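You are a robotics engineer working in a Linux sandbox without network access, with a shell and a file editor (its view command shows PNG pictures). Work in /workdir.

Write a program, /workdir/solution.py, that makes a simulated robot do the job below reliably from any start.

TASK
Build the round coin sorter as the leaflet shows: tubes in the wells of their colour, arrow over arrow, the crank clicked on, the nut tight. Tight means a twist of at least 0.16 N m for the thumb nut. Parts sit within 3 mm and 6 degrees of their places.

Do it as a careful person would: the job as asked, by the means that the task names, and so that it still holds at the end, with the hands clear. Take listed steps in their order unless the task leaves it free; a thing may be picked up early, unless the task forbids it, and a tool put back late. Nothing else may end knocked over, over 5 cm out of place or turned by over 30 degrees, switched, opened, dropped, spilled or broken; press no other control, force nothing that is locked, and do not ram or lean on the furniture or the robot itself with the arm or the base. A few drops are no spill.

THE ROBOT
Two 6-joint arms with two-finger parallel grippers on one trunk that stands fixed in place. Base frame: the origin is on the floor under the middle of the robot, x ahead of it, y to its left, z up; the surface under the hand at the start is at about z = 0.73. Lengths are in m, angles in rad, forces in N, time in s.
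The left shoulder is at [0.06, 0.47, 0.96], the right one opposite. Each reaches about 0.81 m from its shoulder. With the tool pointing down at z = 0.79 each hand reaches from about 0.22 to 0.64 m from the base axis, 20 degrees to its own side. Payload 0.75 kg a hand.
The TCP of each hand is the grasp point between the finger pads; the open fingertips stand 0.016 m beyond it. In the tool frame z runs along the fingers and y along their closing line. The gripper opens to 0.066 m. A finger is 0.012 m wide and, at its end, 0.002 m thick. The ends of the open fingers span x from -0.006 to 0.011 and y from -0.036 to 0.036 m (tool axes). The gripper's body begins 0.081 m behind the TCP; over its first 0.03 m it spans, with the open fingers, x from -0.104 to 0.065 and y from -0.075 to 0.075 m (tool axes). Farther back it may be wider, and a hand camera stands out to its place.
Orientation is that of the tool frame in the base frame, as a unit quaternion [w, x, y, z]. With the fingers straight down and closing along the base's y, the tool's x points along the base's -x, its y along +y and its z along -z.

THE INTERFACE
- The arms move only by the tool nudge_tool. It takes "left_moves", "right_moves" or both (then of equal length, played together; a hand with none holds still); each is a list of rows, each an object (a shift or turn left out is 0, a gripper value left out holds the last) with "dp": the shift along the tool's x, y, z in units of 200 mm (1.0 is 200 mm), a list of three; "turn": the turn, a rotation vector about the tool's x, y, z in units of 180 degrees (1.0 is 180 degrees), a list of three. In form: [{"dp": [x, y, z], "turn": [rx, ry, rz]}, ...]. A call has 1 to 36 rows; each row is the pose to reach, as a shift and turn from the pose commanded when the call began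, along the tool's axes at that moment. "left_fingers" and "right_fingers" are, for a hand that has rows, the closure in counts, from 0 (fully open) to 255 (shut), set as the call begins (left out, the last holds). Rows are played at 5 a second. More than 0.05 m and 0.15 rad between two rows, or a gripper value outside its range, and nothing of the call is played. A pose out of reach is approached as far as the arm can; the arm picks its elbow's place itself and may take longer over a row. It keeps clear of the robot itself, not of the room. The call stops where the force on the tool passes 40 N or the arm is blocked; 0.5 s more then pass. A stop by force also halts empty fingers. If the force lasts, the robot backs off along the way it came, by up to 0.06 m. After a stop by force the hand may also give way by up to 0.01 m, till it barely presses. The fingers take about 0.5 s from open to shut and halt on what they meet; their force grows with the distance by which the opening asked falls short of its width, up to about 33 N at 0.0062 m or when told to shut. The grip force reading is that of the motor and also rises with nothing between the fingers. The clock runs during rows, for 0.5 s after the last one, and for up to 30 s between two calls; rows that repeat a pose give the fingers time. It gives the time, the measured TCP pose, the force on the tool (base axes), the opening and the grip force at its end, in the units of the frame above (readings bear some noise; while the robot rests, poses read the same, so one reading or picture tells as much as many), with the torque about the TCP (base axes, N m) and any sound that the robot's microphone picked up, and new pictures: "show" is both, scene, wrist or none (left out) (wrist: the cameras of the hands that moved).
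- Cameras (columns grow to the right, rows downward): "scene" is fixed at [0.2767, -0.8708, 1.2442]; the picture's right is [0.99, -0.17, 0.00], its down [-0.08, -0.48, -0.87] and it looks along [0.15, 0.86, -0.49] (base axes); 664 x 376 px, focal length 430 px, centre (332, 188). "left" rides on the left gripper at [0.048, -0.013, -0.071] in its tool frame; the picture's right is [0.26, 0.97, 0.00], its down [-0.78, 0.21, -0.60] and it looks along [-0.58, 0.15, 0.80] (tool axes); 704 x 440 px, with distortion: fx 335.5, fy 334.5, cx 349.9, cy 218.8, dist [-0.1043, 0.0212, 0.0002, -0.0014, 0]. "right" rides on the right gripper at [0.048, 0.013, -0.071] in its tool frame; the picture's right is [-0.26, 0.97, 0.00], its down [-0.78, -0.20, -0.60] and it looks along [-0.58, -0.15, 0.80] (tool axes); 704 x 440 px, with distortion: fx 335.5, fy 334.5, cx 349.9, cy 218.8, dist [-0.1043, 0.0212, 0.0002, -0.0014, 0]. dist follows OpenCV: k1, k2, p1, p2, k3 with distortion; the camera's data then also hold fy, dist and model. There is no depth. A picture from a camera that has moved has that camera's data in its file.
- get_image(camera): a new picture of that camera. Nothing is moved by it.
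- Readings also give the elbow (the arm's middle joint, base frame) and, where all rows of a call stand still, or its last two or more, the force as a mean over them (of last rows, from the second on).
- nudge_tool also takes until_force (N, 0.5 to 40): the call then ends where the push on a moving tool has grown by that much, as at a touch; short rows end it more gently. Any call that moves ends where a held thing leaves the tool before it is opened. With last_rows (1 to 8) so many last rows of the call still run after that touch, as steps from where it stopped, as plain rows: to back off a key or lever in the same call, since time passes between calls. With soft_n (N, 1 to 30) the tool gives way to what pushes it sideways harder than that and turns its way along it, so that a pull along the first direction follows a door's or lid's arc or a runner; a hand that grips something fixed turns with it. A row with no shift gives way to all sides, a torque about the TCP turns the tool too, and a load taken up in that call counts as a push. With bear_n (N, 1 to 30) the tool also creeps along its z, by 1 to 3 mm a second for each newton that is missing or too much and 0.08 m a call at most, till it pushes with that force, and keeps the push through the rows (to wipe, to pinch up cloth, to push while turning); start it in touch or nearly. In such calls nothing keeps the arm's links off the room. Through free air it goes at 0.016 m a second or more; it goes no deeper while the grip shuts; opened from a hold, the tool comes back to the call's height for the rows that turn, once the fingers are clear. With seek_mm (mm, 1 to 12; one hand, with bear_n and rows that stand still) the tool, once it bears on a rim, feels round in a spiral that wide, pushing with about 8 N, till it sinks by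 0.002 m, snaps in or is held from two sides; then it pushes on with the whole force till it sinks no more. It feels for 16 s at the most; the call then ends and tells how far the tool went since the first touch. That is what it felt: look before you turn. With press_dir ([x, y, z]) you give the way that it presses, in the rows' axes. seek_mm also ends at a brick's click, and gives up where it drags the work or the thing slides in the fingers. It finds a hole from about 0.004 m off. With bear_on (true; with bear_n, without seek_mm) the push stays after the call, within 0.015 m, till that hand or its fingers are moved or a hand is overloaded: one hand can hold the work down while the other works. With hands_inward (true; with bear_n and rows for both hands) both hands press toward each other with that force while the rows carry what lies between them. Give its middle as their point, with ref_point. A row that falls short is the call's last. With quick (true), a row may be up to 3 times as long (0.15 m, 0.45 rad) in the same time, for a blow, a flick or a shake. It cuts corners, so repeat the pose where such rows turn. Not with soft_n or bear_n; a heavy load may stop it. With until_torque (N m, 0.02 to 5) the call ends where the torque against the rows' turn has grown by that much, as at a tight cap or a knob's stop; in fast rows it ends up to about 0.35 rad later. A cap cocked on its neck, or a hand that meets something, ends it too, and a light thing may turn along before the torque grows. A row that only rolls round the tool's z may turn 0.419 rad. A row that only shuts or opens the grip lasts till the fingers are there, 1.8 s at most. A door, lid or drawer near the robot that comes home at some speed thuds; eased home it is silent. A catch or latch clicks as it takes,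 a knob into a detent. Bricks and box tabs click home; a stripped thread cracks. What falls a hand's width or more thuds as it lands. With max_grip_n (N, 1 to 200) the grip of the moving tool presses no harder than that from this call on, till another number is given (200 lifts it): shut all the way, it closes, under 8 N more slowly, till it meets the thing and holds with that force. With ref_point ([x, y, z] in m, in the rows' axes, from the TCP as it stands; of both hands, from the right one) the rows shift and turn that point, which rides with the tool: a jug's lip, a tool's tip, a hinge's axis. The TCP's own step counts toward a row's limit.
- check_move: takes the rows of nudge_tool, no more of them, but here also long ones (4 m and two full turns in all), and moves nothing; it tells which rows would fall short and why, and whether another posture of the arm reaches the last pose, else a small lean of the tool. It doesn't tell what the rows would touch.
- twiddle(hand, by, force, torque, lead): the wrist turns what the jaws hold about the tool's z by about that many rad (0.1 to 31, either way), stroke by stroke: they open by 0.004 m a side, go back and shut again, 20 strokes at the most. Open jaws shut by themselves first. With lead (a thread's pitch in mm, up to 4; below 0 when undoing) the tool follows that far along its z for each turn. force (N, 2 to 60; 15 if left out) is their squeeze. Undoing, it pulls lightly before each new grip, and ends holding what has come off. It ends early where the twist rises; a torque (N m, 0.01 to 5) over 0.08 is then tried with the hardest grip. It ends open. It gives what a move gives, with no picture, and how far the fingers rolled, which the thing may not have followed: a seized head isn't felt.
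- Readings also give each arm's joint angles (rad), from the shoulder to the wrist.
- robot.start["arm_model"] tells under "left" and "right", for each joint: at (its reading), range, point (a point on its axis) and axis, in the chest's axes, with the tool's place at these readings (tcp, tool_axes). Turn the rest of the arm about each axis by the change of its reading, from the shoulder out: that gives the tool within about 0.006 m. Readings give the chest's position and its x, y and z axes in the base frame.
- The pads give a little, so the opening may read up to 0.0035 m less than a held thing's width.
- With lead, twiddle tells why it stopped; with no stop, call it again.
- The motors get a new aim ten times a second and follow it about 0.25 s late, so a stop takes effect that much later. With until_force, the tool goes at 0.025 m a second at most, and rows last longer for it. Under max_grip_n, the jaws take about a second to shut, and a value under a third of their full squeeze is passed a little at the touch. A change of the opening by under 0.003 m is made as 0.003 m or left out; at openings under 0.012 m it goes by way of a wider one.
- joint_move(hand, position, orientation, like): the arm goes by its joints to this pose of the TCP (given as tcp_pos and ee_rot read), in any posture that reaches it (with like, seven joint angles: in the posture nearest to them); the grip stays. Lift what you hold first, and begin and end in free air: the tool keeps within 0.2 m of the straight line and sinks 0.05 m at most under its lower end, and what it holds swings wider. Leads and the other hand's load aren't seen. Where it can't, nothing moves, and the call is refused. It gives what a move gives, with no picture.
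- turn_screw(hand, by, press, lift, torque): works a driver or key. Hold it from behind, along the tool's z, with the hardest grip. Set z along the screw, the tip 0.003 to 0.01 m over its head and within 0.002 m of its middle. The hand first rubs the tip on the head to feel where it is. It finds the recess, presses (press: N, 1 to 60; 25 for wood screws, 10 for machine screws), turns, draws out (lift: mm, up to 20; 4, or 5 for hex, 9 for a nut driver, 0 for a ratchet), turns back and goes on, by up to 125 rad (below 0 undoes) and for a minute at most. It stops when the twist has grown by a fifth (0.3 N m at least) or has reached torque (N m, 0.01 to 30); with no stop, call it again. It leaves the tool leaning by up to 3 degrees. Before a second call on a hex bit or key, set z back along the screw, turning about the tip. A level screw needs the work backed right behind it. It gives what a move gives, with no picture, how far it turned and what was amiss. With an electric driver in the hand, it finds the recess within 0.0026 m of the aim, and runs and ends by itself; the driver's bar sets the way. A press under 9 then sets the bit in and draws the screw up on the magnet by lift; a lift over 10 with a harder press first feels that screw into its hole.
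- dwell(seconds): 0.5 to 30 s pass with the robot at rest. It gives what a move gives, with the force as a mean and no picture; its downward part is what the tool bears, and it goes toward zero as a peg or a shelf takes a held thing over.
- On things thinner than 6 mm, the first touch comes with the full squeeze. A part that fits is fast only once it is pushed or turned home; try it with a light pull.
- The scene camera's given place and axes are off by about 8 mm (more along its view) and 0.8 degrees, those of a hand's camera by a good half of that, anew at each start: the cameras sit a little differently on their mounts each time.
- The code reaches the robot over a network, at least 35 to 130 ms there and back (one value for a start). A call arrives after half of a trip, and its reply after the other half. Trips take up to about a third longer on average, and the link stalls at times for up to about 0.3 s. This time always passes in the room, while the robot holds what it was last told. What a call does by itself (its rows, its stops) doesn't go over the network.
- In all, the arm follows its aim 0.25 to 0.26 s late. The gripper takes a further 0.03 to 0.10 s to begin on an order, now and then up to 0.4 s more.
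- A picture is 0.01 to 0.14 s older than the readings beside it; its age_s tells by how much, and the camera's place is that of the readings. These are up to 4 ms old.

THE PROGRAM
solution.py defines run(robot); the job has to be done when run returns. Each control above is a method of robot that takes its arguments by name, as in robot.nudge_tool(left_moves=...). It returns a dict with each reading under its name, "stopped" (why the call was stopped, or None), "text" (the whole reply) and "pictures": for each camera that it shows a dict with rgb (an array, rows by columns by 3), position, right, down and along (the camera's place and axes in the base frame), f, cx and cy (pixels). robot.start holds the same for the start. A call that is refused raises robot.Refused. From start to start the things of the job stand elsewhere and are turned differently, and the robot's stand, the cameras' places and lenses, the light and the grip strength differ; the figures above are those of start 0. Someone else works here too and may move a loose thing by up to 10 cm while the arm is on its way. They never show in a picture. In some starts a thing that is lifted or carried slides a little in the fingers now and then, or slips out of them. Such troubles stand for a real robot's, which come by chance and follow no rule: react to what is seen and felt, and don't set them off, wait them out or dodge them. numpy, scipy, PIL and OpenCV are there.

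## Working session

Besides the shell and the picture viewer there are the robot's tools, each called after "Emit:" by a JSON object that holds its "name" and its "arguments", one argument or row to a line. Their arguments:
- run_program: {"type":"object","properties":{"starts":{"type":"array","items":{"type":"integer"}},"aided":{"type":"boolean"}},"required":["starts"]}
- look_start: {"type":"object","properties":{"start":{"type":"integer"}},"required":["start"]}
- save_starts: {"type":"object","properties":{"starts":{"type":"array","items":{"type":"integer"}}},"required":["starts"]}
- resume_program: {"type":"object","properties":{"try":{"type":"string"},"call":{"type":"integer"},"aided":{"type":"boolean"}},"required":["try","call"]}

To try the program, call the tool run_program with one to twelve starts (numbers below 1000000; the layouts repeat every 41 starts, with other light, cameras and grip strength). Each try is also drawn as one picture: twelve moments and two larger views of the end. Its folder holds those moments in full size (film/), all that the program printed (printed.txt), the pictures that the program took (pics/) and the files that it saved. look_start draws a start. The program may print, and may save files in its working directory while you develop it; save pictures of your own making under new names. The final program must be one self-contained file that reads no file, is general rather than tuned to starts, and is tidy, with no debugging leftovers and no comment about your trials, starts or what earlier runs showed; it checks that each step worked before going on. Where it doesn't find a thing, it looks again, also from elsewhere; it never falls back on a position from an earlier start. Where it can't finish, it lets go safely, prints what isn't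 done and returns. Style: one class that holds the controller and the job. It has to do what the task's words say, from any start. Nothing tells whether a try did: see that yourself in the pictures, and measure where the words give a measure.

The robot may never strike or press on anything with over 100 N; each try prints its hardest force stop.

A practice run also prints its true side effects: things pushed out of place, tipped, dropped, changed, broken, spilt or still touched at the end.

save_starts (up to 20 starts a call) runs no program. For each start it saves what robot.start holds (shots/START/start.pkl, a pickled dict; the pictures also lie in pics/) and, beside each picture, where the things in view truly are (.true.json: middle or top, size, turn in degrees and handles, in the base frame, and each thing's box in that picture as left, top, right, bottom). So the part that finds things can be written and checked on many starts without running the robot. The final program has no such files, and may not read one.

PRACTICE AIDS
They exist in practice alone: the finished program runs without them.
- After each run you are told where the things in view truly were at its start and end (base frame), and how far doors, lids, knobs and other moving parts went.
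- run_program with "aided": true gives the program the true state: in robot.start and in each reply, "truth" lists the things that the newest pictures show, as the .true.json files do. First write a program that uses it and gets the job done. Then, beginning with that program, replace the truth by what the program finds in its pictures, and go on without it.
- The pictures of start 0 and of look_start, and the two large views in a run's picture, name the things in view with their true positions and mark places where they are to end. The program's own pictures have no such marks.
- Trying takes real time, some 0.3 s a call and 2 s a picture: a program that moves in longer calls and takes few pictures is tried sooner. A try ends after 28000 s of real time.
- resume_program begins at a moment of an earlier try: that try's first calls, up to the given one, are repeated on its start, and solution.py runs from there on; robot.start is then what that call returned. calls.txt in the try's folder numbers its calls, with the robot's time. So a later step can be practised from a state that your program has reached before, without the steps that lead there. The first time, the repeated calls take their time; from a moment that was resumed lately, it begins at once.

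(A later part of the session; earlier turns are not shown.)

```bash
cd /workdir && cat src/d_job.py
```

```text
# ---------------------------------------------------------------- the controller and the job

BASE_TOP = 0.752              # defines the height of the program's own frame
TRAY_FLOOR = BASE_TOP - 18 * MM
PAD = np.array([1.5, 0, 10]) * MM          # the middle of a grip, in tool axes
DEAD_BAND = np.array([0.6, 1.5, 1.2, 0.6, 0.6, 1.5]) * 1e-3   # joint steps not worth making
WIDE_OPEN = 0.066

# The hand's swing from its natural heading, its tilt and lean (degrees), the camera's distance.
FIRST_VIEWS = ((50, 0, 0, 0.24), (0, 28, 0, 0.22), (-50, 0, 0, 0.24), (0, 0, 0, 0.21))
CLOSE_VIEWS = ((15, 8, 18, 0.19), (70, 0, 0, 0.17), (0, 32, 0, 0.16), (-70, 0, 0, 0.17),
               (-15, 8, -18, 0.19))
# Where to look for the base, and for parts (mirrored for the right arm).
BASE_AIMS = ((0.45, 0), (0.45, 0.13), (0.45, -0.13), (0.56, 0), (0.34, 0))
PART_AIMS = ((0.40, 0.26), (0.54, 0.26), (0.40, 0.42), (0.54, 0.42), (0.30, 0.34), (0.42, 0.12),
             (0.42, 0.56), (0.62, 0.34), (0.58, 0.12), (0.56, 0.56), (0.28, 0.14), (0.28, 0.52))


class CoinSorterBuilder:
    """Controls both arms and builds the sorter. A step that can't be done raises RuntimeError."""

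    def __init__(self, robot):
        self.robot = robot
        self.arms = [make_arm(side, robot.start) for side in ('right', 'left')]
        self.poses = {}          # where each thing was last seen
        self.built = ['base']    # what belongs to the sorter so far
        self.base_views = []     # what the arms are calibrated from
        self.base_stand = 0      # counts the places where the base has stood
        self.note(robot.start)

    # ------------------------------------------------------------ moving

    def note(self, reading):
        self.reading = reading
        for arm in self.arms:
            w, *xyz = reading[arm.side + '_ee_rot']
            pose = frame(reading[arm.side + '_tcp_pos'], Rotation.from_quat([*xyz, w]).as_matrix())
            angles = np.array(reading[arm.side + '_joint angles'])[JOINTS]
            arm.joints = solve_joints(arm, forward, pose, angles)
            arm.opening = reading[arm.side + '_opening']

    def tool(self, arm):
        return true_forward(arm, arm.joints)[0]

    def relax(self, arm):
        """Command the pose that the arm is in: it stops pressing, and its command is known."""
        joints, reading = arm.joints, self.reading
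        self.note(self.robot.joint_move(hand=arm.side, position=reading[arm.side + '_tcp_pos'],
                                        orientation=reading[arm.side + '_ee_rot'],
                                        like=reading[arm.side + '_joint angles']))
        arm.command = joints

    def play(self, arm, commands, opening=None):
        """Send joint commands as rows; tells whether all of them were played."""
        rows, last = [], arm.command
        for command in commands:
            step = step_between(forward(arm, last)[0], forward(arm, command)[0])
            count = int(max(np.linalg.norm(step[:3]) / 0.045, np.linalg.norm(step[3:]) / 0.135)) + 1
            rows += list(np.linspace(last, command, count + 1)[1:])
            last = command
        for first in range(0, len(rows), 36):
            chunk, origin = rows[first:first + 36], inverse(forward(arm, arm.command)[0])
            steps = [step_between(np.eye(4), origin @ forward(arm, row)[0]) for row in chunk]
            call = {arm.side + '_moves': [{'dp': (s[:3] / 0.2).tolist(),
                                           'turn': (s[3:] / np.pi).tolist()} for s in steps]}
            if opening is not None:
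                call[arm.side + '_fingers'] = round(float(np.clip(1 - opening / WIDE_OPEN, 0, 1)) * 255)
            self.note(self.robot.nudge_tool(**call))
            arm.command = chunk[-1]
            if self.reading['stopped']:
                self.relax(arm)
                return False
        return True

    def follow(self, arm, path, free=True, opening=None):
        """Follow a joint path with leading commands; in free air, learn what lead it takes."""
        path = np.vstack([arm.joints, path])
        offset, direction, commands = arm.command - arm.joints, np.zeros(6), []
        for i, joints in enumerate(path):
            ahead = path[min(i + 3, len(path) - 1)] - path[max(i - 1, 0)]
            direction = np.where(np.abs(ahead) > DEAD_BAND, np.sign(ahead), direction)
            commands.append(joints + np.where(direction, lead(arm, joints, direction), offset))
        done = self.play(arm, commands + commands[-1:], opening)
        if done and free:
            miss = 0.7 * np.clip(path[-1] - arm.joints, -0.008, 0.008)
            arm.friction = np.clip(arm.friction + [miss * (direction > 0), miss * (direction < 0)],
                                   -0.025, 0.025)
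        return done

    def glide(self, arm, goals, speed, free=True, opening=None):
        """Take the tool along straight lines through the goal poses."""
        start, joints, path = self.tool(arm), arm.joints, []
        for goal in goals:
            step = step_between(start, goal)
            count = int(max(np.linalg.norm(step[:3]) / (0.2 * speed),
                            np.linalg.norm(step[3:]) / 0.1)) + 1
            for share in np.arange(1, count + 1) / count:
                pose = moved(start, step * (share - 0.1 * np.sin(2 * np.pi * share)))
                joints = solve_joints(arm, true_forward, within_reach(arm, pose), joints)
                path.append(joints)
            start = goal
        return self.follow(arm, path, free, opening)

    def travel(self, arm, goal, opening=None):
        """Go to the goal by way of a height at which hand and load clear everything."""
        start = self.tool(arm)
        hang = 20 * MM + (SHAPES[arm.held].grips[0][0][2] if arm.held else 0)
        tops = [pose[2, 3] + form.height for form, pose in self.things(without=[arm.held])]
        height = max([TRAY_FLOOR + 0.092, *tops]) + hang + 12 * MM
        route = [raised(pose, height - pose[2, 3]) for pose in (start, goal) if pose[2, 3] < height]
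        if not self.glide(arm, route + [goal], 0.16, opening=opening):
            raise RuntimeError(f'the {arm.side} arm was stopped on its way')

    def settle(self, arm, goal, point, tolerance):
        """Bring the tool to the goal until its `point` is within the tolerance sideways.

        The last millimetres are made by the wrist alone, whose friction matters least.
        """
        for _ in range(7):
            tool, jacobian = true_forward(arm, arm.joints)
            miss, twist = carry(goal, point) - carry(tool, point), step_between(tool, goal)[3:]
            if np.abs(miss).max() > 2.5 * MM or np.linalg.norm(twist[:2]) > 1.2 * DEG:
                self.glide(arm, [goal], 0.04)
            elif np.linalg.norm(miss[:2]) > tolerance or abs(twist[2]) > 0.4 * DEG:
                lever = carry(tool, point) - tool[:3, 3]
                motion = jacobian[:3, 3:] + np.cross(jacobian[3:, 3:].T, lever).T
                step = np.linalg.solve([*motion[:2], jacobian[5, 3:]], [*miss[:2], twist[2]])
                self.follow(arm, [arm.joints + np.r_[0, 0, 0, step]])
            else:
                break

    def lower(self, arm, goal, point, speed, free=False):
        """Shift the tool without turning it, so that its `point` goes where the goal has it."""
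        tool = self.tool(arm)
        self.glide(arm, [frame(carry(goal, point) - carry(tool, point)) @ tool], speed, free)
        return (carry(self.tool(arm), point) - carry(goal, point))[2]

    def set_fingers(self, arm, opening):
        self.play(arm, [arm.command] * 3, opening)

    def park(self, arm):
        spot = arm.shoulder * [1, 0.85, 0] + [0.27, 0, 1.0]
        if np.linalg.norm(self.tool(arm)[:3, 3] - spot) > 0.04:
            self.travel(arm, frame(spot, pointing_down(heading(arm, spot), 0)), WIDE_OPEN)

    def take_turn(self, arm):
        """Get the other arm out of this one's way."""
        self.park(self.arms[arm is self.arms[0]])

    def nearer_arm(self, point):
        return min(self.arms, key=lambda arm: np.linalg.norm(point - arm.shoulder))

    # ------------------------------------------------------------ looking

    def things(self, names=None, without=()):
        return [(SHAPES[name], self.poses[name]) for name in (self.poses if names is None else names)
                if name not in without]

    def look(self, arm):
        picture = self.robot.get_image(camera=arm.side)['pictures'][arm.side]
        joints = solve_joints(arm, forward, camera_pose(picture) @ inverse(arm.mount), arm.joints)
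        view = make_view(picture, true_forward(arm, joints)[0], true_mount(arm), arm.opening,
                         arm.gains, 4 if arm.calibrated else 14)
        view.arm, view.joints = arm, joints
        return view

    def look_at(self, arm, target, distance, swing=0, tilt=0, lean=0):
        """Go where the camera has the target between the open fingers, and take a picture."""
        axes = pointing_down(heading(arm, target) + swing * DEG, tilt * DEG, lean * DEG)
        eye = arm.mount[:3, 3]
        sight = np.array([10, 0, 16]) * MM - eye
        pose = frame(target - axes @ (eye + distance * sight / np.linalg.norm(sight)), axes)
        self.travel(arm, within_reach(arm, pose, np.asarray(target)), WIDE_OPEN)
        return self.look(arm)

    def spot(self, view, name, centre, radius):
        """The pose of the named loose part if it shows within `radius` of the centre."""
        form = SHAPES[name]
        others = [(f, pose) for f, pose in self.things(without=[name])]
        yaws = np.arange(-30, 31, 5) * DEG + (yaw_of(self.poses[name]) if name in self.poses else 0)
        spread = np.r_[5 * MM, 5 * MM, 1.5 * MM, 0.003, 0.003, 0.2]
        for found in sightings(view, form, np.r_[centre[:2], TRAY_FLOOR], radius, yaws, spread,
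                               count=6 if name in PILLARS else 3):
            position = found.pose[:3, 3]
            rivals = [Record(painted=form.painted, colour=SHAPES[tube].colour)
                      for tube in TUBES if name in TUBES and tube != name]
            if (found.share > 0.62 and found.seen > 35 and found.whole > 0.45 and found.colour > 0.35
                    and -7 * MM < position[2] - TRAY_FLOOR < 4 * MM
                    and all(colour_match(view, r, found.pose[None]) < found.colour for r in rivals)
                    and all(np.linalg.norm((position - p[:3, 3])[:2]) > 15 * MM for _, p in others)):
                return upright(position, yaw_of(found.pose) if form.period else 0)
        return None

    def survey(self, arm, names):
        """Look over the arm's side of the table until the named parts are found."""
        for x, y in PART_AIMS:
            if all(name in self.poses for name in names):
                return
            self.take_turn(arm)
            aim = np.array([x, y * np.sign(arm.shoulder[1]), TRAY_FLOOR])
            view = self.look_at(arm, aim, 0.33)
            for name in names:
                if name not in self.poses:
                    pose = self.spot(view, name, aim, 0.21)
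                    if pose is not None:
                        self.poses[name] = pose

    # ------------------------------------------------------------ calibration

    def sight_base(self, view, centre, radius, yaws):
        """Find the bare base in a view whose camera pose is only roughly known, and keep it."""
        spread = np.r_[[0.02] * 3, 0.08, 0.08, 0.2]
        for height in (0, 0.02, -0.02):
            for found in sightings(view, SHAPES['base'], centre + UP * height, radius, yaws, spread):
                if found.share > 0.4:
                    found = fit(view, [(SHAPES['base'], found.pose)], spread)
                if found.share > 0.7 and found.seen > 250:
                    self.base_views.append(Record(arm=view.arm, joints=view.joints, stand=self.base_stand,
                                                  base=inverse(view.camera) @ found.pose))
                    return found.pose
        return None

    def solve_calibration(self):
        """Find the arms' errors that make all views of the base agree; returns the worst misfit."""
        stands = sorted({view.stand for view in self.base_views})

        def seen_base(view, calibration):
            return (true_forward(view.arm, view.joints, calibration)[0]
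                    @ true_mount(view.arm, calibration) @ view.base)

        def misfits(x):
            rows = []
            for view in self.base_views:
                bx, by, yaw = x[38:].reshape(-1, 3)[stands.index(view.stand)]
                seen = seen_base(view, x[:19] if view.arm is self.arms[0] else x[19:38])
                rows.append(step_between(upright((bx, by, BASE_TOP), yaw), seen))
            return np.array(rows) / np.r_[[0.2 * MM] * 3, [0.06 * DEG] * 3]

        guess = [arm.calibration for arm in self.arms]
        for stand in stands:
            view = next(view for view in self.base_views if view.stand == stand)
            pose = seen_base(view, view.arm.calibration)
            guess.append([*pose[:2, 3], yaw_of(pose)])
        x = least_squares(lambda x: np.r_[misfits(x).ravel(), x[:38] / np.tile(CALIBRATION_SPREAD, 2)],
                          np.concatenate(guess), method='lm', x_scale=0.01).x
        self.arms[0].calibration, self.arms[1].calibration = x[:19], x[19:38]
        self.poses['base'] = upright((*x[-3:-1], BASE_TOP), x[-1])
        return np.abs(misfits(x)).max()

    def find_base(self, arm):
        known = [self.poses['base'][:2, 3]] if 'base' in self.poses else []
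        for yaws in (np.arange(-30, 31, 5), np.arange(-180, 180, 5)):
            for aim in [*known, *BASE_AIMS]:
                aim = np.r_[aim, BASE_TOP]
                view = self.look_at(arm, aim, 0.3, tilt=5)
                pose = self.sight_base(view, aim, 0.15, yaws * DEG)
                if pose is not None:
                    grey = np.median(sample(view.image, pixels(view, carry(
                        inverse(view.camera) @ pose, SHAPES['base'].painted))), axis=0)
                    gains = arm.gains * SHAPES['base'].colour / grey
                    arm.gains = gains / gains.mean()
                    return
        raise RuntimeError('the base was not found')

    def calibrate(self, arm, views):
        """Look at the base from several sides and calibrate the arm from that."""
        self.take_turn(arm)
        self.find_base(arm)
        for swing, tilt, lean, distance in views:
            if self.solve_calibration() > 6:
                self.base_stand += 1
                self.base_views[-1].stand = self.base_stand
                self.solve_calibration()
            base = self.poses['base']
            view = self.look_at(arm, base[:3, 3], distance, swing, tilt, lean)
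            yaws = yaw_of(base) + np.arange(-8, 9, 2) * DEG
            if self.sight_base(view, base[:3, 3], 0.035, yaws) is None:
                self.base_stand += 1
                self.find_base(arm)
        self.solve_calibration()
        arm.calibrated = True

    # ------------------------------------------------------------ gripping

    def plan_grip(self, arm, name, goal):
        """The tool's pose in the part's axes that best suits both where it is and its goal."""
        form = SHAPES[name]
        options = [(frame(point, pointing_down(yaw, tilt * DEG)) @ frame(-PAD), yaw, tilt)
                   for point, yaw in form.grips for tilt in range(0, 41, 4)]
        grips = np.array([option[0] for option in options])
        cost = np.array([float(option[2]) for option in options])
        for pose, play in ((self.poses[name], 12 * MM), (goal, 4 * MM)):
            tools = pose @ grips
            swing = [wrap(yaw_of(pose) + yaw - heading(arm, pose[:3, 3])) for _, yaw, _ in options]
            cost += 5 * np.square(swing) + 1000 * (np.abs(swing) > 130 * DEG)
            excess = np.array([stretch(arm, raised(tool, 20 * MM)) for tool in tools]) - REACH
            cost += 10 * np.maximum(excess / MM + 4, 0)
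            points = (hand_points(form.width + play) @ tools[:, :3, :3].transpose(0, 2, 1)
                      + tools[:, None, :3, 3])
            near = [(f, at) for f, at in self.things(without=[name])
                    if np.linalg.norm(at[:2, 3] - pose[:2, 3]) < 0.2]
            gap = clearance(points, near) / MM
            cost += 2 * np.maximum(4 - gap, 0) + 12 * np.maximum(1 - gap, 0)
        return grips[cost.argmin()]

    def grasp(self, arm, name, tool):
        """Come down on the part with the tool at this pose and shut the fingers on it."""
        form = SHAPES[name]
        above = max(self.poses[name][2, 3] + form.solids[0].high - carry(tool, PAD)[2], 0) + 16 * MM
        self.glide(arm, [raised(tool, above)], 0.08, opening=min(form.width + 12 * MM, WIDE_OPEN))
        self.settle(arm, raised(tool, above), PAD, 1.2 * MM)
        if self.lower(arm, tool, PAD, 0.03, free=True) > 4 * MM:
            return False
        self.settle(arm, tool, PAD, 0.7 * MM)
        self.set_fingers(arm, 0)
        return -5 * MM < arm.opening - form.width < 3 * MM

    def release(self, arm, name):
        """Open the fingers a little and draw them up off the part."""
        self.set_fingers(arm, SHAPES[name].width + 5 * MM)
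        arm.held = None
        self.glide(arm, [raised(self.tool(arm), 35 * MM)], 0.05)

    # ------------------------------------------------------------ the base

    def working_spot(self):
        """Where on the free table between the parts the base is best for both arms."""
        base = self.poses['base'][:3, 3]
        discs = np.array([[*carry(pose, [*solid.centre, 0])[:2], solid.radius]
                          for form, pose in self.things(without=['base']) for solid in form.solids])
        x = min(base[0], (discs[:, 0] - discs[:, 2]).min() + 0.095)
        on_left = discs[:, 1] > base[1]
        most = max(base[1], (discs[:, 1] - discs[:, 2])[on_left].min(initial=1) - 0.13)
        least = min(base[1], (discs[:, 1] + discs[:, 2])[~on_left].max(initial=-1) + 0.125)
        right = self.arms[0].shoulder
        plumb = right[1] + np.sqrt(0.556 ** 2 - (x - right[0]) ** 2)
        y = min(plumb, most) if plumb > least else np.clip(0.01 - plumb, least, most)
        return upright((x, y, BASE_TOP))

    def pull_base(self):
        """Pinch the web between two wells and slide the base to where both arms reach it."""
        goal = self.working_spot()
        for _ in range(3):
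            base = self.poses['base']
            if np.linalg.norm(goal[:2, 3] - base[:2, 3]) < 12 * MM:
                return
            arm = self.nearer_arm(base[:3, 3])
            self.take_turn(arm)
            self.check_sorter(self.look_at(arm, base[:3, 3], 0.2), base[:3, 3])
            base = self.poses['base']
            grip = self.plan_grip(arm, 'base', goal)
            self.travel(arm, raised(base @ grip, 0.04))
            if self.grasp(arm, 'base', base @ grip):
                start, lag = self.tool(arm), np.zeros(6)
                for share in (0.25, 0.5, 0.75, 1, 1):
                    target = moved(start, share * step_between(start, goal @ grip))
                    self.glide(arm, [moved(target, lag)], 0.04, free=False)
                    lag[:2] = np.clip(lag + step_between(self.tool(arm), target), -0.025, 0.025)[:2]
                self.relax(arm)
                base = self.tool(arm) @ inverse(grip)
                self.poses['base'] = upright((*base[:2, 3], BASE_TOP), yaw_of(base))
            self.release(arm, 'base')
            self.base_stand += 1
            self.find_base(arm)
            self.solve_calibration()

    # ------------------------------------------------------------ assembling

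    def seat_of(self, name):
        anchor = 'gauge plate' if 'gauge plate' in self.built else 'base'
        return self.poses[anchor] @ inverse(SHAPES[anchor].seat) @ SHAPES[name].seat

    def check_sorter(self, view, pivot, others=()):
        """Bring the sorter's pose up to date from a view, most exactly at the pivot."""
        spread = np.r_[2 * MM, 2 * MM, 0.7 * MM, 0.002, 0.002, 0.02]
        found = fit(view, self.things(self.built), spread, others, pivot=pivot)
        if found.seen > 60 and found.share > 0.6:
            shift = upright(pivot + found.step[:3], found.step[5]) @ frame(-pivot)
            for name in self.built:
                self.poses[name] = shift @ self.poses[name]
        return found

    def check_grip(self, view):
        """Measure how the held part sits in the fingers."""
        arm, form = view.arm, SHAPES[view.arm.held]
        local = Record(**{**vars(view), 'camera': inverse(view.tool) @ view.camera})
        spread = np.r_[3 * MM, 1 * MM, 3 * MM, 2 * DEG, 5 * DEG, 3 * DEG]
        found = fit(local, [(form, arm.grip)], spread, reaches=(10, 7, 5, 3, 2, 2), pivot=PAD)
        if found.share > 0.55:
            arm.grip = found.pose
        return found

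    def pick(self, arm, name):
        """Look at the part from close by, take it and lift it."""
        form, pose = SHAPES[name], self.poses[name]
        tool = pose @ self.plan_grip(arm, name, self.seat_of(name))
        self.travel(arm, tool @ frame(UP * -(0.035 + form.height - form.grips[0][0][2])), WIDE_OPEN)
        pose = self.spot(self.look(arm), name, pose[:3, 3], 12 * MM)
        if pose is None:
            del self.poses[name]
            return False
        self.poses[name] = pose
        if not self.grasp(arm, name, pose @ self.plan_grip(arm, name, self.seat_of(name))):
            self.release(arm, name)
            return False
        arm.held, arm.grip = name, inverse(self.tool(arm)) @ pose
        self.glide(arm, [raised(self.tool(arm), 20 * MM)], 0.03, free=False)
        return True

    def insert(self, arm, name):
        """Bring the held part over its place, aim it by the camera and lower it home."""
        form = SHAPES[name]

        def tool_at(height):
            return raised(self.seat_of(name), height) @ inverse(arm.grip)

        for _ in range(4):
            self.travel(arm, tool_at(form.entry + 10 * MM))
            view = self.look(arm)
            self.check_grip(view)
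            mouth = self.seat_of(name)[:3, 3] + UP * form.entry
            self.check_sorter(view, mouth, [(form, view.tool @ arm.grip)])
            foot = arm.grip[:3, 3]
            self.glide(arm, [tool_at(form.entry + 3 * MM)], 0.03)
            self.settle(arm, tool_at(form.entry + 3 * MM), foot, 0.35 * MM)
            if self.lower(arm, tool_at(max(form.entry - 6 * MM, 0)), foot, 0.015) < 2.5 * MM:
                self.lower(arm, tool_at(-1 * MM), foot, 0.02)
                self.poses[name] = self.tool(arm) @ arm.grip
                return True
            self.glide(arm, [tool_at(form.entry + 10 * MM)], 0.03, free=False)
        raise RuntimeError(f'the {name} does not go into its place')

    def inspect(self, arm, name):
        """Look at the sorter and tell whether the part sits in its place."""
        form, place = SHAPES[name], self.seat_of(name)
        top = place[:3, 3] + UP * form.height
        view = self.look_at(arm, (top + self.poses['base'][:3, 3]) / 2, 0.22)
        self.check_sorter(view, top, [(form, place)])
        place, sorter = self.seat_of(name), self.things(self.built)
        spread = np.r_[1 * MM, 1 * MM, 4 * MM, 1 * DEG, 1 * DEG, 5 * DEG]
        fits = [fit(view, [(form, raised(place, height))], spread, sorter)
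                for height in np.arange(0, form.entry + 4 * MM, 4 * MM)]
        found = max(fits, key=lambda f: f.share)
        self.poses[name] = found.pose
        return found.share > 0.5 and np.linalg.norm(found.pose[:3, 3] - place[:3, 3]) < 2 * MM

    def mount(self, name):
        for _ in range(4):
            for arm in self.arms[::-1]:
                self.survey(arm, [name])
            if name not in self.poses:
                break
            arm = self.nearer_arm(self.poses[name][:3, 3])
            self.take_turn(arm)
            if self.pick(arm, name):
                self.insert(arm, name)
                self.release(arm, name)
                if self.inspect(arm, name):
                    self.built.append(name)
                    return
        raise RuntimeError(f'the {name} could not be put in')

    def prepare(self):
        right, left = self.arms
        for arm in self.arms:
            self.relax(arm)
        self.calibrate(right, FIRST_VIEWS)
        self.survey(right, ['gauge plate', 'hopper ring', 'crank', 'collar', 'thumb nut'])
        self.calibrate(left, FIRST_VIEWS)
        self.survey(left, [*TUBES, *PILLARS, 'coin wheel'])
        pillars = sorted((self.poses.pop(name) for name in PILLARS if name in self.poses),
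                         key=lambda pose: np.linalg.norm(pose[:3, 3] - left.shoulder))
        self.poses.update(zip(PILLARS, pillars))
        self.pull_base()
        for arm in self.arms:
            self.calibrate(arm, CLOSE_VIEWS)

    def build(self):
        self.prepare()
        for name in PARTS:
            self.mount(name)
```

```bash
cd /workdir && cat src/dev.py && cat lib.py && cat mont.py && ls runs runs/006_start0 && cat runs/006_start0/printed.txt | head -150
```

```text
# ================= dev harness =================
import pickle, time, traceback, functools
np.set_printoptions(suppress=True, linewidth=220, precision=1)
LOG = []
_fit = fit
class Tap:
    def __init__(s, r): s.r = r; s.n = 0; s.start = r.start; s.Refused = r.Refused; s.t = r.start['t']
    def __getattr__(s, k):
        f = getattr(s.r, k)
        def g(**kw):
            o = f(**kw); s.n += 1; s.t = o.get('t', s.t)
            if o.get('stopped'): print('   !! stopped', s.n, o['stopped'])
            for l in o['text'].split('\n'):
                if any(w in l.lower() for w in ('sound', 'heard', 'click', 'thud', 'crack')): print('   ~~', s.n, l)
            if k in ('twiddle',): print(o['text'][:400])
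            return o
        return g
def mm(v): return np.round(np.asarray(v) * 1000, 1)
def ps(T): return 'None' if T is None else '%s y%.1f l%.1f' % (mm(T[:3, 3]), yaw_of(T) / DEG, lean_of(T) / DEG)
def fs(f): return 'n%d s%.2f d%s r%s' % (f.seen, f.share, mm(f.step[:3]), f.step[3:] / DEG)
class Dev(CoinSorterBuilder):
    def say(s, *a): print('[%d %.0f]' % (s.robot.n, s.robot.t), *a)
    def state(s): return {k: v for k, v in vars(s).items() if k != 'robot'}
    def check(s, tag):
        pickle.dump(s.state(), open('ck_%s.pkl' % tag.replace(' ', '_'), 'wb')); s.say('== checkpoint', tag)
    def look(s, arm):
        v = super().look(arm); import sys
        LOG.append(dict(n=s.robot.n, by=sys._getframe(1).f_code.co_name + '/' + sys._getframe(2).f_code.co_name, side=arm.side, joints=v.joints, cal=arm.calibration.copy(), opening=arm.opening, gains=arm.gains.copy(),
                        poses=dict(s.poses), built=list(s.built), held=arm.held, grip=arm.grip, tool=v.tool, camera=v.camera))
        return v
    def follow(s, arm, path, free=True, opening=None):
        q0 = arm.joints; r = super().follow(arm, path, free, opening)
        if VERBOSE > 1:
            e = step_between(true_forward(arm, np.array(path[-1]))[0], s.tool(arm))
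            s.say('      mv', arm.side[0], len(path), 'dq', np.round((path[-1] - q0) * 1000).astype(int), 'miss', mm(arm.joints - path[-1]), 'xyz', mm(e[:3]), 'F', s.reading[arm.side + '_contact_force'])
        return r
    def settle(s, arm, goal, point, tol):
        n = s.robot.n; super().settle(arm, goal, point, tol)
        if VERBOSE: s.say('   settle', s.robot.n - n, mm(carry(s.tool(arm), point) - carry(goal, point)), step_between(goal, s.tool(arm))[3:] / DEG)
    def lower(s, arm, goal, point, speed, free=False):
        r = super().lower(arm, goal, point, speed, free)
        if VERBOSE: s.say('   lower', mm(carry(s.tool(arm), point) - carry(goal, point)), s.reading[arm.side + '_contact_force'], s.reading[arm.side + '_opening'])
        return r
    def spot(s, view, name, centre, radius):
        old = s.poses.get(name); r = super().spot(view, name, centre, radius)
        if r is not None or radius < .1: s.say('  spot', name, ps(r), '' if old is None or r is None else mm(r[:3, 3] - old[:3, 3]))
        return r
    def sight_base(s, view, *a):
        r = super().sight_base(view, *a)
        if VERBOSE or r is None: s.say('  base', view.arm.side, ps(r))
        return r
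    def calibrate(s, arm, views):
        super().calibrate(arm, views); c = arm.calibration
        s.say('cal', arm.side, 'misfit %.1f' % s.solve_calibration(), c[:6] / DEG, mm(c[6:9]), c[9:12] / DEG, mm(c[12:16]), mm(c[16:]), 'gains', np.round(arm.gains * 100), ps(s.poses['base']))
    def working_spot(s):
        r = super().working_spot(); s.say('spot for base', ps(r)); return r
    def plan_grip(s, arm, name, goal):
        g = super().plan_grip(arm, name, goal)
        if VERBOSE: s.say('  plan', name, arm.side, 'yaw %.0f tilt %.0f' % (np.arctan2(-g[0, 1], g[1, 1]) / DEG, 180 - lean_of(g) / DEG), 'stretch %.3f %.3f' % (stretch(arm, s.poses[name] @ g), stretch(arm, goal @ g)))
        return g
    def grasp(s, arm, name, tool):
        r = super().grasp(arm, name, tool); s.say('  grasp', name, r, mm(arm.opening), mm(SHAPES[name].width)); return r
    def check_sorter(s, *a, **k):
        f = super().check_sorter(*a, **k); s.say('  sorter', fs(f)); return f
    def check_grip(s, view):
        f = super().check_grip(view); s.say('  grip', fs(f)); return f
    def inspect(s, arm, name):
        r = super().inspect(arm, name); e = step_between(s.seat_of(name), s.poses[name]) if name in s.poses else np.zeros(6)
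        s.say('INSPECT', name, r, mm(e[:3]), e[3:] / DEG); return r
    def mount(s, name):
        s.check(name); super().mount(name)
def run(robot):
    t0 = time.time()
    if STATE:
        b = Dev.__new__(Dev); vars(b).update(pickle.loads(STATE)); b.robot = Tap(robot); b.robot.n = CALL0; b.note(robot.start)
    else:
        pickle.dump(robot.start, open('start.pkl', 'wb')); b = Dev(Tap(robot))
    try: script(b)
    except Exception: traceback.print_exc(file=__import__('sys').stdout)
    pickle.dump(LOG, open('log.pkl', 'wb')); b.check('end'); print('real %.0f s' % (time.time() - t0))
import pickle,sys,time
from mont import mont
for f in 'a_geom','b_vision','c_arm': exec(compile(open('/workdir/src/%s.py'%f).read(),f,'exec'))
np.set_printoptions(suppress=True,linewidth=200,precision=2)
def overlay(view,things,others=(),S=2,crop=None,im=None,col=(0,255,0)):
    if im is None:
        im=np.clip(view.image[:,:,::-1],0,255).astype(np.uint8); im[cv2.dilate(view.free,None)>view.free]=(255,0,255)
        im=cv2.resize(im,None,fx=S,fy=S,interpolation=cv2.INTER_CUBIC)
    M=contour(view,things,others); uv,n=trace(view,M,np.eye(4)[None]);uv=uv[0]
    for p in uv:
        if np.abs(p).max()<3000: cv2.circle(im,tuple(int(a) for a in np.round(((p+.5)*S-.5)*16)),12,col,-1,cv2.LINE_AA,4)
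    if crop:
        c=np.clip(((uv.max(0)+uv.min(0))/2*S).astype(int),crop,np.array(im.shape[1::-1])-crop); im=im[c[1]-crop:c[1]+crop,c[0]-crop:c[0]+crop]
    return im
import sys,cv2,numpy as np
def mont(files,cols,out,scale=1.0):
    ims=[cv2.imread(f) if isinstance(f,str) else f for f in files]
    ims=[cv2.resize(i,None,fx=scale,fy=scale,interpolation=cv2.INTER_AREA if scale<1 else cv2.INTER_CUBIC) for i in ims]
    h=max(i.shape[0] for i in ims);w=max(i.shape[1] for i in ims)
    rows=(len(ims)+cols-1)//cols
    M=np.zeros((rows*h,cols*w,3),np.uint8)
    for k,i in enumerate(ims):
        M[k//cols*h:k//cols*h+i.shape[0],k%cols*w:k%cols*w+i.shape[1]]=i
    cv2.imwrite(out,M)
if __name__=='__main__':
    mont(sys.argv[4:],int(sys.argv[1]),sys.argv[3],float(sys.argv[2]))
runs:
002_start1
003_start0
004_start0
005_start0
006_start0
007_start0
008_start0

runs/006_start0:
calls.txt
ck_end.pkl
ck_purple_tube.pkl
film
film.png
log.pkl
pics
printed.txt
solution.py
start.pkl
[3 5]       mv l 8 dq [-619 -359  577    2 -230 -873] miss [-2.7 -0.2 -1.1  3.8 -1.1 -0.9] xyz [ 0.5 -0.1  0.4] F [9.4, -4.4, 3.7]
[4 8]       mv r 9 dq [   8  155 -177   -2  -86 -868] miss [-0.7  3.9 -6.9 -0.6 -0.1 -1.3] xyz [1.3 1.  0.2] F [-6.7, -8.8, -0.2]
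[5 8]   base right [485.2 -47.7 757.4] y3.0 l3.0
[6 14]       mv r 9 dq [-170  170 -141  -37   31 -974] miss [ 0.4 -1.2  5.7 -1.5  4.2 -1.7] xyz [-1.5 -1.6 -1.1] F [-9.9, -9.8, 0.6]
[7 14]   base right [462.3 -52.6 751.8] y2.5 l0.3
[8 18]       mv r 11 dq [   77  -349   893   -48 -1038   966] miss [-1.9 -0.3  6.6  7.8 -4.2 -6.4] xyz [-0.9 -1.5 -1.6] F [3.5, 1.6, 5.2]
[9 18]   base right [466.  -53.7 752.2] y0.3 l0.2
[10 23]       mv r 11 dq [   45   504 -1191    45  1173   885] miss [  1.5   9.7 -17.9  -1.4   9.    3.1] xyz [ 0.4  1.4 -0.2] F [-17.4, -18.5, -3.3]
[11 23]   base right [466.9 -53.5 752.3] y0.6 l0.1
[12 26]       mv r 9 dq [ -59 -107  291    1 -184 -933] miss [-1.6 -1.8  2.1  3.  -4.1  2.5] xyz [0.5 0.1 0.4] F [15.5, 17.5, -1.1]
[13 26]   base right [467.3 -53.5 752.1] y0.6 l0.0
[13 26] cal right misfit 0.7 [-0.  -0.2 -0.   2.2  1.7  2.1] [-0.1 -2.1 -1.5] [-0.1  0.2  0. ] [-1.7  0.4 -1.1 -1.2] [-0.  -0.  -1.9] gains [ 98.  99. 103.] [467.1 -53.2 752. ] y0.6 l0.0
[14 30]       mv r 9 dq [-172 -859 1002   -3 -139   67] miss [-0.7  0.9 -8.1 -8.3 -5.3 -2.4] xyz [3.8 0.7 2. ] F [8.8, 8.1, -0.1]
[15 30]   spot gauge plate [ 508.8 -281.4  734.2] y0.4 l0.0 
[15 30]   spot hopper ring [ 327.6 -384.8  733.8] y0.4 l0.0 
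[15 30]   spot crank [ 371.5 -222.3  733.5] y0.5 l0.0 
[15 30]   spot collar [ 291.4 -243.   734.3] y0.0 l0.0 
[15 30]   spot thumb nut [ 509.5 -422.3  733.2] y0.0 l0.0 
[16 36]       mv r 5 dq [-395 -162   45    8  129  -95] miss [ 2.1  2.7 -1.7  2.8 -0.8  0.4] xyz [ 0.4  1.3 -0.3] F [1.4, 1.6, -7.2]
[17 40]       mv l 13 dq [  710  1048 -1327   -10   198    52] miss [ 1.1 -4.4 13.1 -1.6 -2.8 -1.6] xyz [-1.2  1.3 -1.6] F [-15.2, 22.8, -5.5]
[18 40]   base left [456.5 -66.1 747.7] y-3.3 l4.8
[19 46]       mv l 9 dq [   3  109   -8   72 -260  841] miss [-1.3  5.   9.8 -1.7 -3.2  3.9] xyz [-0.1  2.1 -6.4] F [-2.0, 2.9, 3.6]
[20 46]   base left [479.  -61.4 753.4] y-0.4 l0.1
[21 50]       mv l 11 dq [ -59 -293  735   -2 -689 -917] miss [ 1.6  4.1 -1.3 -2.2 -2.3  3.6] xyz [-0.3 -0.7 -1.7] F [1.1, -4.0, 4.8]
[22 50]   base left [477.  -59.4 752.5] y-0.5 l0.2
[23 54]       mv l 11 dq [ -78  269 -734   35  785 -975] miss [ 0.4 -1.1 -3.6 -2.2  2.6  0.8] xyz [ 0.3 -0.1  1.8] F [-19.9, 19.7, -3.3]
[24 54]   base left [477.1 -59.5 751.8] y-0.4 l0.2
[25 59]       mv l 9 dq [ 69  48   7  -9 -81 944] miss [ -2.2   5.6 -16.2   4.1  -2.7  -3. ] xyz [ 2.6 -2.5  2.1] F [2.5, -0.9, 2.3]
[26 59]   base left [477.5 -59.4 751.7] y-0.5 l0.1
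[26 59] cal left misfit 1.6 [ 1.7  0.5 -0.6 -5.1 -0.6  4.2] [-1.4  2.5 -2.8] [ 0.1  0.  -0.1] [-1.  -0.1  0.4 -0.6] [-2.1 -1.4 -1.3] gains [ 98.  98. 104.] [477.1 -59.5 752. ] y-0.5 l0.0
[27 64]       mv l 11 dq [ -277 -1035  1296     1   -54    73] miss [ 2.8 -2.9 -3.6 -3.4  4.6  0.9] xyz [-0.  -0.3  2. ] F [9.4, -8.7, -0.9]
[28 64]   spot purple tube [321.3 213.  732.6] y0.0 l0.0 
[28 64]   spot green tube [401.5 145.7 731.9] y0.0 l0.0 
[28 64]   spot orange tube [322.4 345.8 733.3] y0.0 l0.0 
[28 64]   spot blue tube [402.5 278.7 732.2] y0.0 l0.0 
[28 64]   spot yellow tube [401.6 212.3 732.6] y0.0 l0.0 
[28 64]   spot red tube [322.  279.5 733.1] y0.0 l0.0 
[28 64]   spot white tube [402.5 345.  733.2] y0.0 l0.0 
[28 64]   spot first pillar [505.4 200.  733.9] y0.0 l0.0 
[28 64]   spot second pillar [570.3 199.3 733.8] y0.0 l0.0 
[28 64]   spot third pillar [571.1 138.6 732.6] y0.0 l0.0 
[28 64]   spot fourth pillar [505.6 139.6 733.1] y0.0 l0.0 
[28 64]   spot coin wheel [541.3 306.5 733.9] y-0.5 l0.0 
[29 68]       mv l 5 dq [-170  396 -516    3  122  -27] miss [ 0.1 -0.1 -8.4  0.9  6.3  5.4] xyz [ 0.7 -0.6  2.5] F [-13.4, 6.4, -4.9]
[31 71]       mv l 7 dq [-218 -571  710   -1 -137   43] miss [ 2.6  2.4  7.   1.  -7.9 -0. ] xyz [-0.7 -0.7 -2.6] F [11.3, -3.3, 1.9]
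[33 73]       mv l 5 dq [ -85  437 -519   -1   80  -40] miss [ 1.3 -1.6  4.2 -0.2  4.   0. ] xyz [-2.1 -0.1 -0.6] F [-12.9, 0.7, -3.2]
[35 76]       mv l 8 dq [ 472 -691  709    0  -25   81] miss [ 7.3 -5.7 -0.9 -1.3 -8.2  5. ] xyz [ 0.8 -2.1  1.4] F [9.3, -5.3, 1.2]
[37 79]       mv l 8 dq [ 182  755 -793    1   53  -91] miss [-5.5 -0.8 -2.9 -0.4  6.5 -6.3] xyz [1.4 2.  1.2] F [-9.9, 11.1, -3.9]
[38 79]   spot teal tube [321.2 147.3 733.3] y0.0 l0.0 
[38 79] spot for base [349.1   0.5 752. ] y0.0 l0.0
[39 82]       mv l 8 dq [-588 -471  440    0   28  -72] miss [-3.9 -0.9 -4.3 -0.6 -1.6  2.9] xyz [1.7 0.9 1.5] F [9.8, -3.8, 1.5]
[40 87]       mv r 12 dq [  567  1056 -1051    -3     9    26] miss [ 2.7 -6.2  9.8 -0.7 -5.7  0.9] xyz [-1.5  0.4  0.5] F [-13.8, -15.1, -1.7]
[41 87]   sorter n565 s0.98 d[0.1 0.2 0.3] r[ 0. -0.  0.]
[41 87]   plan base right yaw 45 tilt 0 stretch 0.539 0.507
[42 89]       mv r 3 dq [ -28   18  171    1 -187  -25] miss [-1.5  1.5 -5.9  0.6 13.1  0.7] xyz [-0.2 -1.2  0.8] F [2.2, 2.3, 4.7]
[43 90]       mv r 2 dq [  2  38  17  -1 -63  -1] miss [-0.3  1.7  1.  -1.2  4.1 -4.2] xyz [-0.7 -1.3 -1.2] F [2.3, 1.5, 3.4]
[44 91]       mv r 1 dq [ 0  0  0  2 -7  3] miss [ 0.4  1.   5.5 -2.1 -3.6  6.1] xyz [-0.8 -1.  -2. ] F [2.4, 1.0, 3.0]
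[45 92]       mv r 1 dq [ 0 -3 -7  1  7 -5] miss [ 0.5 -0.6 -2.8 -0.4  1.3  0.7] xyz [0.4 0.7 1.1] F [2.6, 3.2, -6.5]
[45 92]    settle 2 [0.4 0.7 1.1] [ 0.1 -0.1 -0. ]
[46 94]       mv r 3 dq [  0  27   9   0 -36   0] miss [ 0.2  3.4  2.5  2.6  1.5 -1.5] xyz [-1.7 -0.8 -2.5] F [-2.5, -3.9, 4.5]
[46 94]    lower [-1.8 -0.9 -2.5] [-2.5, -3.9, 4.5] 0.0259
[47 96]       mv r 1 dq [ 0  0  0 -3 -9  2] miss [ 0.3  0.6  3.2 -1.1 -4.1  0.6] xyz [-0.2 -0.3 -1.2] F [4.8, 4.4, 2.7]
[48 97]       mv r 1 dq [-1 -3 -9  2 15 -2] miss [ 0.3 -1.2  7.9 -0.4 -6.8  0. ] xyz [-0.8 -0.7 -1.4] F [-1.3, -0.8, -7.5]
[49 98]       mv r 1 dq [ 0  0  0  0 -5  1] miss [ -0.9   0.1 -10.5   2.6   3.9  -2.8] xyz [2.  1.9 2.8] F [-0.3, 0.9, -4.8]
[50 99]       mv r 1 dq [ 0  0  0  0 13  1] miss [-0.6 -1.  -1.7  2.7  5.6 -2.8] xyz [-0.4 -0.1  1. ] F [5.2, 5.9, -6.5]
[50 99]    settle 4 [-0.4 -0.1  2.3] [-0.   0.4  0.1]
[51 101]   grasp base False 0.0 14.0
[53 104]       mv r 4 dq [  0 -59 -13   0  71   0] miss [ 0.3 -0.7  0.3 -1.5 -0.6  3.7] xyz [0.2 0.  0.3] F [0.0, -1.9, -6.7]
[54 106]       mv r 6 dq [  58 -373  171   -7  114   59] miss [ 0.5 -4.6  7.1  3.8  3.9 -4.7] xyz [-2.4 -1.2  0. ] F [11.5, 12.7, -0.1]
[55 106]   base right [477.1 -59.6 751.8] y-0.5 l0.1
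[56 111]       mv r 4 dq [ -32  363 -355    1   73  -28] miss [ 2.5 -5.9 -1.9  0.7 -1.5  0. ] xyz [-0.2  2.   3.8] F [-14.5, -16.2, -1.3]
[57 111]   sorter n557 s0.98 d[-0.2  0.  -0.1] r[0. 0. 0.]
[57 111]   plan base right yaw 45 tilt 0 stretch 0.539 0.507
[58 113]       mv r 3 dq [ -27   17  185   -1 -193  -24] miss [-2.1  3.2 -6.1 -4.3  0.3 -3.8] xyz [ 2.3 -0.4 -0. ] F [0.8, 3.0, 4.2]
[59 114]       mv r 2 dq [  2  36  17   4 -50   4] miss [ 1.  -0.2 -2.5 -3.8  3.9 -1.8] xyz [ 0.2 -0.1  0.8] F [3.3, 2.6, 4.6]
[59 114]    settle 0 [ 0.2 -0.1  0.8] [-0.2 -0.1  0.3]
[60 116]       mv r 3 dq [  0  30   4   0 -33   0] miss [ 0.6  1.5 -3.2 -0.7  1.8  2. ] xyz [0.2 0.4 0.1] F [2.1, 1.3, 4.2]
[60 116]    lower [0.2 0.4 0.1] [2.1, 1.3, 4.2] 0.0259
[60 116]    settle 0 [0.2 0.4 0.1] [-0.2 -0.1  0.2]
[61 118]   grasp base True 15.9 14.0
[62 120]       mv r 5 dq [ 63 -38  76  -1 -36  61] miss [-33.7  -4.1   7.4 -22.6 -22.4  16.4] xyz [ 17.7 -12.7   0.3] F [20.6, 7.6, -5.8]
[63 123]       mv r 10 dq [141 -26  53  22  -5  89] miss [-39.8  -1.8   3.1 -21.9   0.9  40. ] xyz [ 18.8 -15.3   0.2] F [14.8, 2.4, -4.7]
[64 125]       mv r 8 dq [112 -10  20  22  -9  30] miss [-32.5  -5.1  10.  -20.5 -13.9  34.7] xyz [ 17.  -10.7   0.1] F [14.6, 4.1, -5.1]
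[65 128]       mv r 7 dq [ 94 -13  26  21  -1  24] miss [-39.   -6.3  11.6 -19.6  -3.8  26.3] xyz [ 18.9 -13.1   0.3] F [17.5, 8.9, -8.3]
[66 130]       mv r 4 dq [ 45  10 -19  20   8 -21] miss [-38.6  -2.7   5.  -15.2   7.   23.7] xyz [ 18.1 -13.    0.2] F [1.9, -21.5, 4.5]
[69 134]       mv r 4 dq [  0 -65  -8   1  73  -1] miss [-1.3 -0.7  5.1  4.9 -4.3 -5.9] xyz [-0.6 -0.6 -1. ] F [0.4, -0.1, -7.9]
[70 136]       mv r 6 dq [  30 -398  143    6  151 -261] miss [-4.6  2.5  5.7 -1.5  5.3 -0.5] xyz [ 0.8 -3.5 -3. ] F [7.4, 11.9, -1.3]
[71 136]   base right [349.5  -4.2 752.3] y-3.6 l0.2
[72 140]       mv r 1 dq [  4 -11   7   1 -10   1] miss [  0.9  -2.3   8.8   5.  -12.4  -6.4] xyz [-1.2  0.7 -1.4] F [6.7, 11.4, 0.0]
[73 140]   base right [349.6  -4.  752.1] y-3.6 l0.1
[74 145]       mv r 6 dq [-251  361 -227  368   -1 -669] miss [ 1.6 -9.1  4.1 -6.2 -3.5  5.7] xyz [ 0.4 -0.1  3.1] F [1.0, 1.5, 4.3]
[75 145]   base right [349.5  -4.3 751.8] y-3.6 l0.1
[76 151]       mv r 12 dq [ 159   81 -132 -362   21 -644] miss [ 2.1  4.4 -6.5  2.   1.8  1.3] xyz [-0.7  1.7 -0.5] F [2.8, 3.2, 4.5]
[77 151]   base right [349.2  -3.9 752.4] y-3.6 l0.1
[78 157]       mv r 17 dq [   49  -290   786   -77 -1053  1343] miss [-0.5 -3.1 -2.1  7.5  1.  -3.3] xyz [0.6 0.9 2.1] F [1.4, 2.8, 5.0]
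[79 157]   base right [349.6  -4.1 752.1] y-3.6 l0.1
[80 164]       mv r 17 dq [  17  363 -919   70 1118 1170] miss [-5.2 -2.5  6.8  3.5 -5.8  4.6] xyz [ 1.7 -1.5 -0.6] F [0.9, 3.7, 4.3]
[81 164]   base right [349.6  -4.  752.4] y-3.6 l0.1
[82 169]       mv r 13 dq [ 195  -89  192 -366  -48 -624] miss [-0.5  0.9  1.8 -4.3 -1.6  5.2] xyz [ 0.9 -0.6 -0.7] F [1.1, 3.0, 4.4]
[83 169]   base right [349.5  -3.5 752.3] y-3.6 l0.1
[83 169] cal right misfit 1.7 [-1.1  0.   0.2  2.2  1.6  2. ] [-0.2 -2.  -1. ] [-0.1  0.2  0. ] [ 2.7 14.2  7.2 -6.5] [ 2.1  1.7 -0.9] gains [ 99.  99. 103.] [349.7  -4.1 752. ] y-3.6 l0.0
[84 176]       mv r 15 dq [-993 -986  812  366  119 -652] miss [-3.3 -0.2 -5.4  3.7 -1.1 -6.9] xyz [1.6 0.2 1.7] F [1.0, 1.4, -7.3]
[85 180]       mv l 12 dq [ 839  600 -549   -4 -126   65] miss [ 2.7 -0.8  5.3  1.   0.2  0.2] xyz [-2.   0.6 -1.3] F [-7.5, 13.1, -3.6]
[86 180]   base left [349.9  -5.7 752.6] y-3.6 l0.1
[87 186]       mv l 6 dq [ 163  419 -315 -356   25  567] miss [-2.1  5.3 -3.3  5.9 10.7 -9.1] xyz [-0.4  2.1 -2.1] F [-0.1, 2.6, 2.6]
[88 186]   base left [348.6  -4.7 752.5] y-3.6 l0.1
[89 191]       mv l 12 dq [-184  100 -222  355   61  637] miss [-0.9 -8.3  7.7 -2.2 -2.4 -1. ] xyz [0.5 1.  2.4] F [2.7, -4.9, 4.4]
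[90 191]   base left [347.8  -4.4 752.1] y-3.6 l0.2
[91 198]       mv l 17 dq [  -18  -372   953   -47 -1136 -1195] miss [ -2.5  -1.1  -6.    6.2   2.3 -13. ] xyz [ 2.  -1.3  2.1] F [2.6, -2.8, 5.3]
[92 198]   base left [347.5  -4.9 751.7] y-3.5 l0.0
[93 205]       mv l 17 dq [  -46   299  -799    41  1063 -1302] miss [ 0.3  0.5 -0.2 -7.2  0.2 -0.7] xyz [ 1.   0.7 -0.2] F [3.3, -4.2, 5.5]
[94 205]   base left [347.7  -4.5 752.1] y-3.6 l0.2
[95 211]       mv l 12 dq [-157  -76  138  373  -24  651] miss [ 0.8  1.  -1.6 -2.4  0.7  4.6] xyz [ 0.1 -0.1 -0.2] F [2.9, -3.7, 5.2]
[96 211]   base left [348.1  -4.4 751.6] y-3.5 l0.1
[96 211] cal left misfit 2.5 [ 1.8  0.5 -0.2 -5.1 -0.6  4.4] [-1.4  2.1 -1.9] [ 0.   0.  -0.1] [ 1.9  8.2 -3.   2.9] [-2.  -0.5 -0.5] gains [ 98.  98. 104.] [348.   -4.4 752. ] y-3.5 l0.0
[96 211] == checkpoint purple tube
[96 211]   plan purple tube left yaw -50 tilt 8 stretch 0.342 0.574
[97 217]       mv l 8 dq [ -75 -553  883 -339 -508  472] miss [-4.   4.9 -1.5 -5.1  3.5  7.9] xyz [ 1.   2.  -1.5] F [3.7, -3.9, 3.5]
[98 217]   spot purple tube [319.9 213.8 732.5] y0.0 l0.0 [-1.4  0.8 -0.1]
[98 217]   plan purple tube left yaw -50 tilt 8 stretch 0.341 0.574
[99 218]       mv l 2 dq [  7  51   1   6 -59  -6] miss [ -3.9  -0.8   3.1   7.1   4.2 -10.6] xyz [-1.   1.7 -0.5] F [-0.9, 2.4, 4.1]
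[100 220]       mv l 1 dq [  0   0   0   4 -10  -1] miss [ 4.   0.5  0.  -3.1 -5.7  1.3] xyz [ 0.  -1.5 -0. ] F [1.7, 0.1, 5.6]
[101 221]       mv l 1 dq [ 0  0  0 -8  5 11] miss [ 3.1  1.4  0.3 -3.7 -1.5  4. ] xyz [-0.5 -0.5 -0.6] F [2.0, -1.3, 2.0]
[101 221]    settle 2 [-0.5 -0.4 -1. ] [-0.  -0.2 -0.1]
[102 223]       mv l 4 dq [ -2  61  16   3 -77  -5] miss [ 2.3 -4.   2.   3.1 -2.9 -4.6] xyz [-0.6 -1.1  1.1] F [2.5, -2.2, 5.6]
[102 223]    lower [-0.6 -1.1  1.1] [2.5, -2.2, 5.6] 0.0422
[103 224]       mv l 1 dq [  0   0   0 -11   2  14] miss [ -1.4   1.1   1.5  11.8  -2.5 -13.1] xyz [-0.7 -0.4 -0.6] F [1.4, -2.2, 3.6]
[104 226]       mv l 1 dq [ 0  0  0 -7 -1  8] miss [ 0.9  2.2 -0.  -3.3  2.3  8.2] xyz [-0.6  0.6 -0.9] F [-1.9, 1.9, 4.2]
[105 227]       mv l 1 dq [ 0  0  0  0 -4 -5] miss [-0.7 -0.1  0.2  2.8 -6.7  1.5] xyz [ 0.9 -0.9  0.2] F [0.1, -1.1, 4.6]
[106 228]       mv l 1 dq [ 0  0  0  0  6 -4] miss [-1.2  0.4  0.9  0.9 -1.  -6.4] xyz [ 0.1  0.4 -0.3] F [-0.2, -1.5, 1.2]
[106 228]    settle 4 [ 0.1  0.4 -0.7] [-0.1 -0.4 -0.3]
[107 230]   grasp purple tube True 28.1 29.6
[108 231]       mv l 4 dq [  0 -51 -13  -2  65   2] miss [-1.6  3.8  1.6 -0.5  8.1 -4.6] xyz [-1.6  2.4 -2. ] F [-1.0, 0.9, -8.6]
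[109 236]       mv l 15 dq [  213   700 -1305   -28   593   170] miss [  3.8  -7.9  26.8   2.2 -12.8  -4.6] xyz [-4.1  1.3 -3.5] F [5.3, -6.4, 4.6]
[110 236]   grip n108 s0.96 d[ 0.8 -0.   0. ] r[-0.2  0.2  0.1]
[110 236]   sorter n185 s0.99 d[ 0.2 -0.1  0.1] r[-0.  0. -0.]
[111 238]       mv l 2 dq [ -5  17 -21   1  -5   3] miss [ 2.3  9.7 -5.2 -0.1  6.6 -1.9] xyz [-1.8  0.3 -4.3] F [-15.0, 20.5, -0.2]
[112 239]       mv l 1 dq [ -2 -10   5   0  -7   2] miss [ 0.6  7.3 -1.5 -1.3  3.5  3.8] xyz [-0.8  1.  -4. ] F [-2.8, 3.0, -6.3]
[113 240]       mv l 1 dq [-1 -7  2  1 -3 -4] miss [-0.3 -4.2  5.2 -2.1 -7.   4.6] xyz [ 0.8 -0.1  1.1] F [15.8, -23.0, -0.6]
[114 241]       mv l 1 dq [ 0  0  0  3  4 -5] miss [-0.4 -1.8 -0.3 -2.1  0.1  6.5] xyz [0.7 0.1 1.2] F [1.2, -2.1, -5.5]
[115 242]       mv l 1 dq [ 0  0  0  3  2 -7] miss [-0.7  0.  -2.  -1.2  4.   6.2] xyz [0.4 0.6 0.5] F [-1.3, 0.3, -5.1]
[116 244]       mv l 1 dq [ 1  6 -3 -1 -2 -5] miss [ 1.1  2.4  0.  -2.1  5.2  0.2] xyz [-1.   1.  -1.6] F [-11.8, 18.1, 0.1]
[117 245]       mv l 1 dq [ 0  0  0 -1 -7  1] miss [ 0.5 -1.   2.3  0.2  4.  -8.2] xyz [-1.   0.9 -0.3] F [-7.0, 10.1, 2.3]
[118 246]       mv l 1 dq [ 0  0  0 -1 -6  9] miss [-0.1  3.2 -5.   1.7  9.5 -1.8] xyz [-0.8  0.7 -0.6] F [-12.5, 17.8, 1.0]
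[118 246]    settle 7 [-1.2  1.1 -2.1] [ 0.4  0.1 -0.1]
[119 248]       mv l 3 dq [-1 17 -9  0 -8 -1] miss [-1.4  1.5  2.2  0.4 -3.7 -0.7] xyz [ 0.6  0.5 -1.5] F [-14.6, 18.3, 1.9]
[119 248]    lower [ 0.6  0.5 -1.5] [-14.6, 18.3, 1.9] 0.0281
[120 249]       mv l 2 dq [  1   7   5   0 -12   1] miss [-0.7 -0.3 -3.5  1.5 -3.4 -2.1] xyz [ 1.  -1.3  1.4] F [-3.3, 5.1, 4.5]
[120 249]    lower [ 1.3 -1.8  1.4] [-3.3, 5.1, 4.5] 0.0281
[122 253]       mv l 4 dq [  0 -38 -45   0  83  -1] miss [ 2.4  1.8  9.3 -9.1 -1.7  9.3] xyz [-0.9  1.9 -4.1] F [-0.7, 2.5, -7.2]
```

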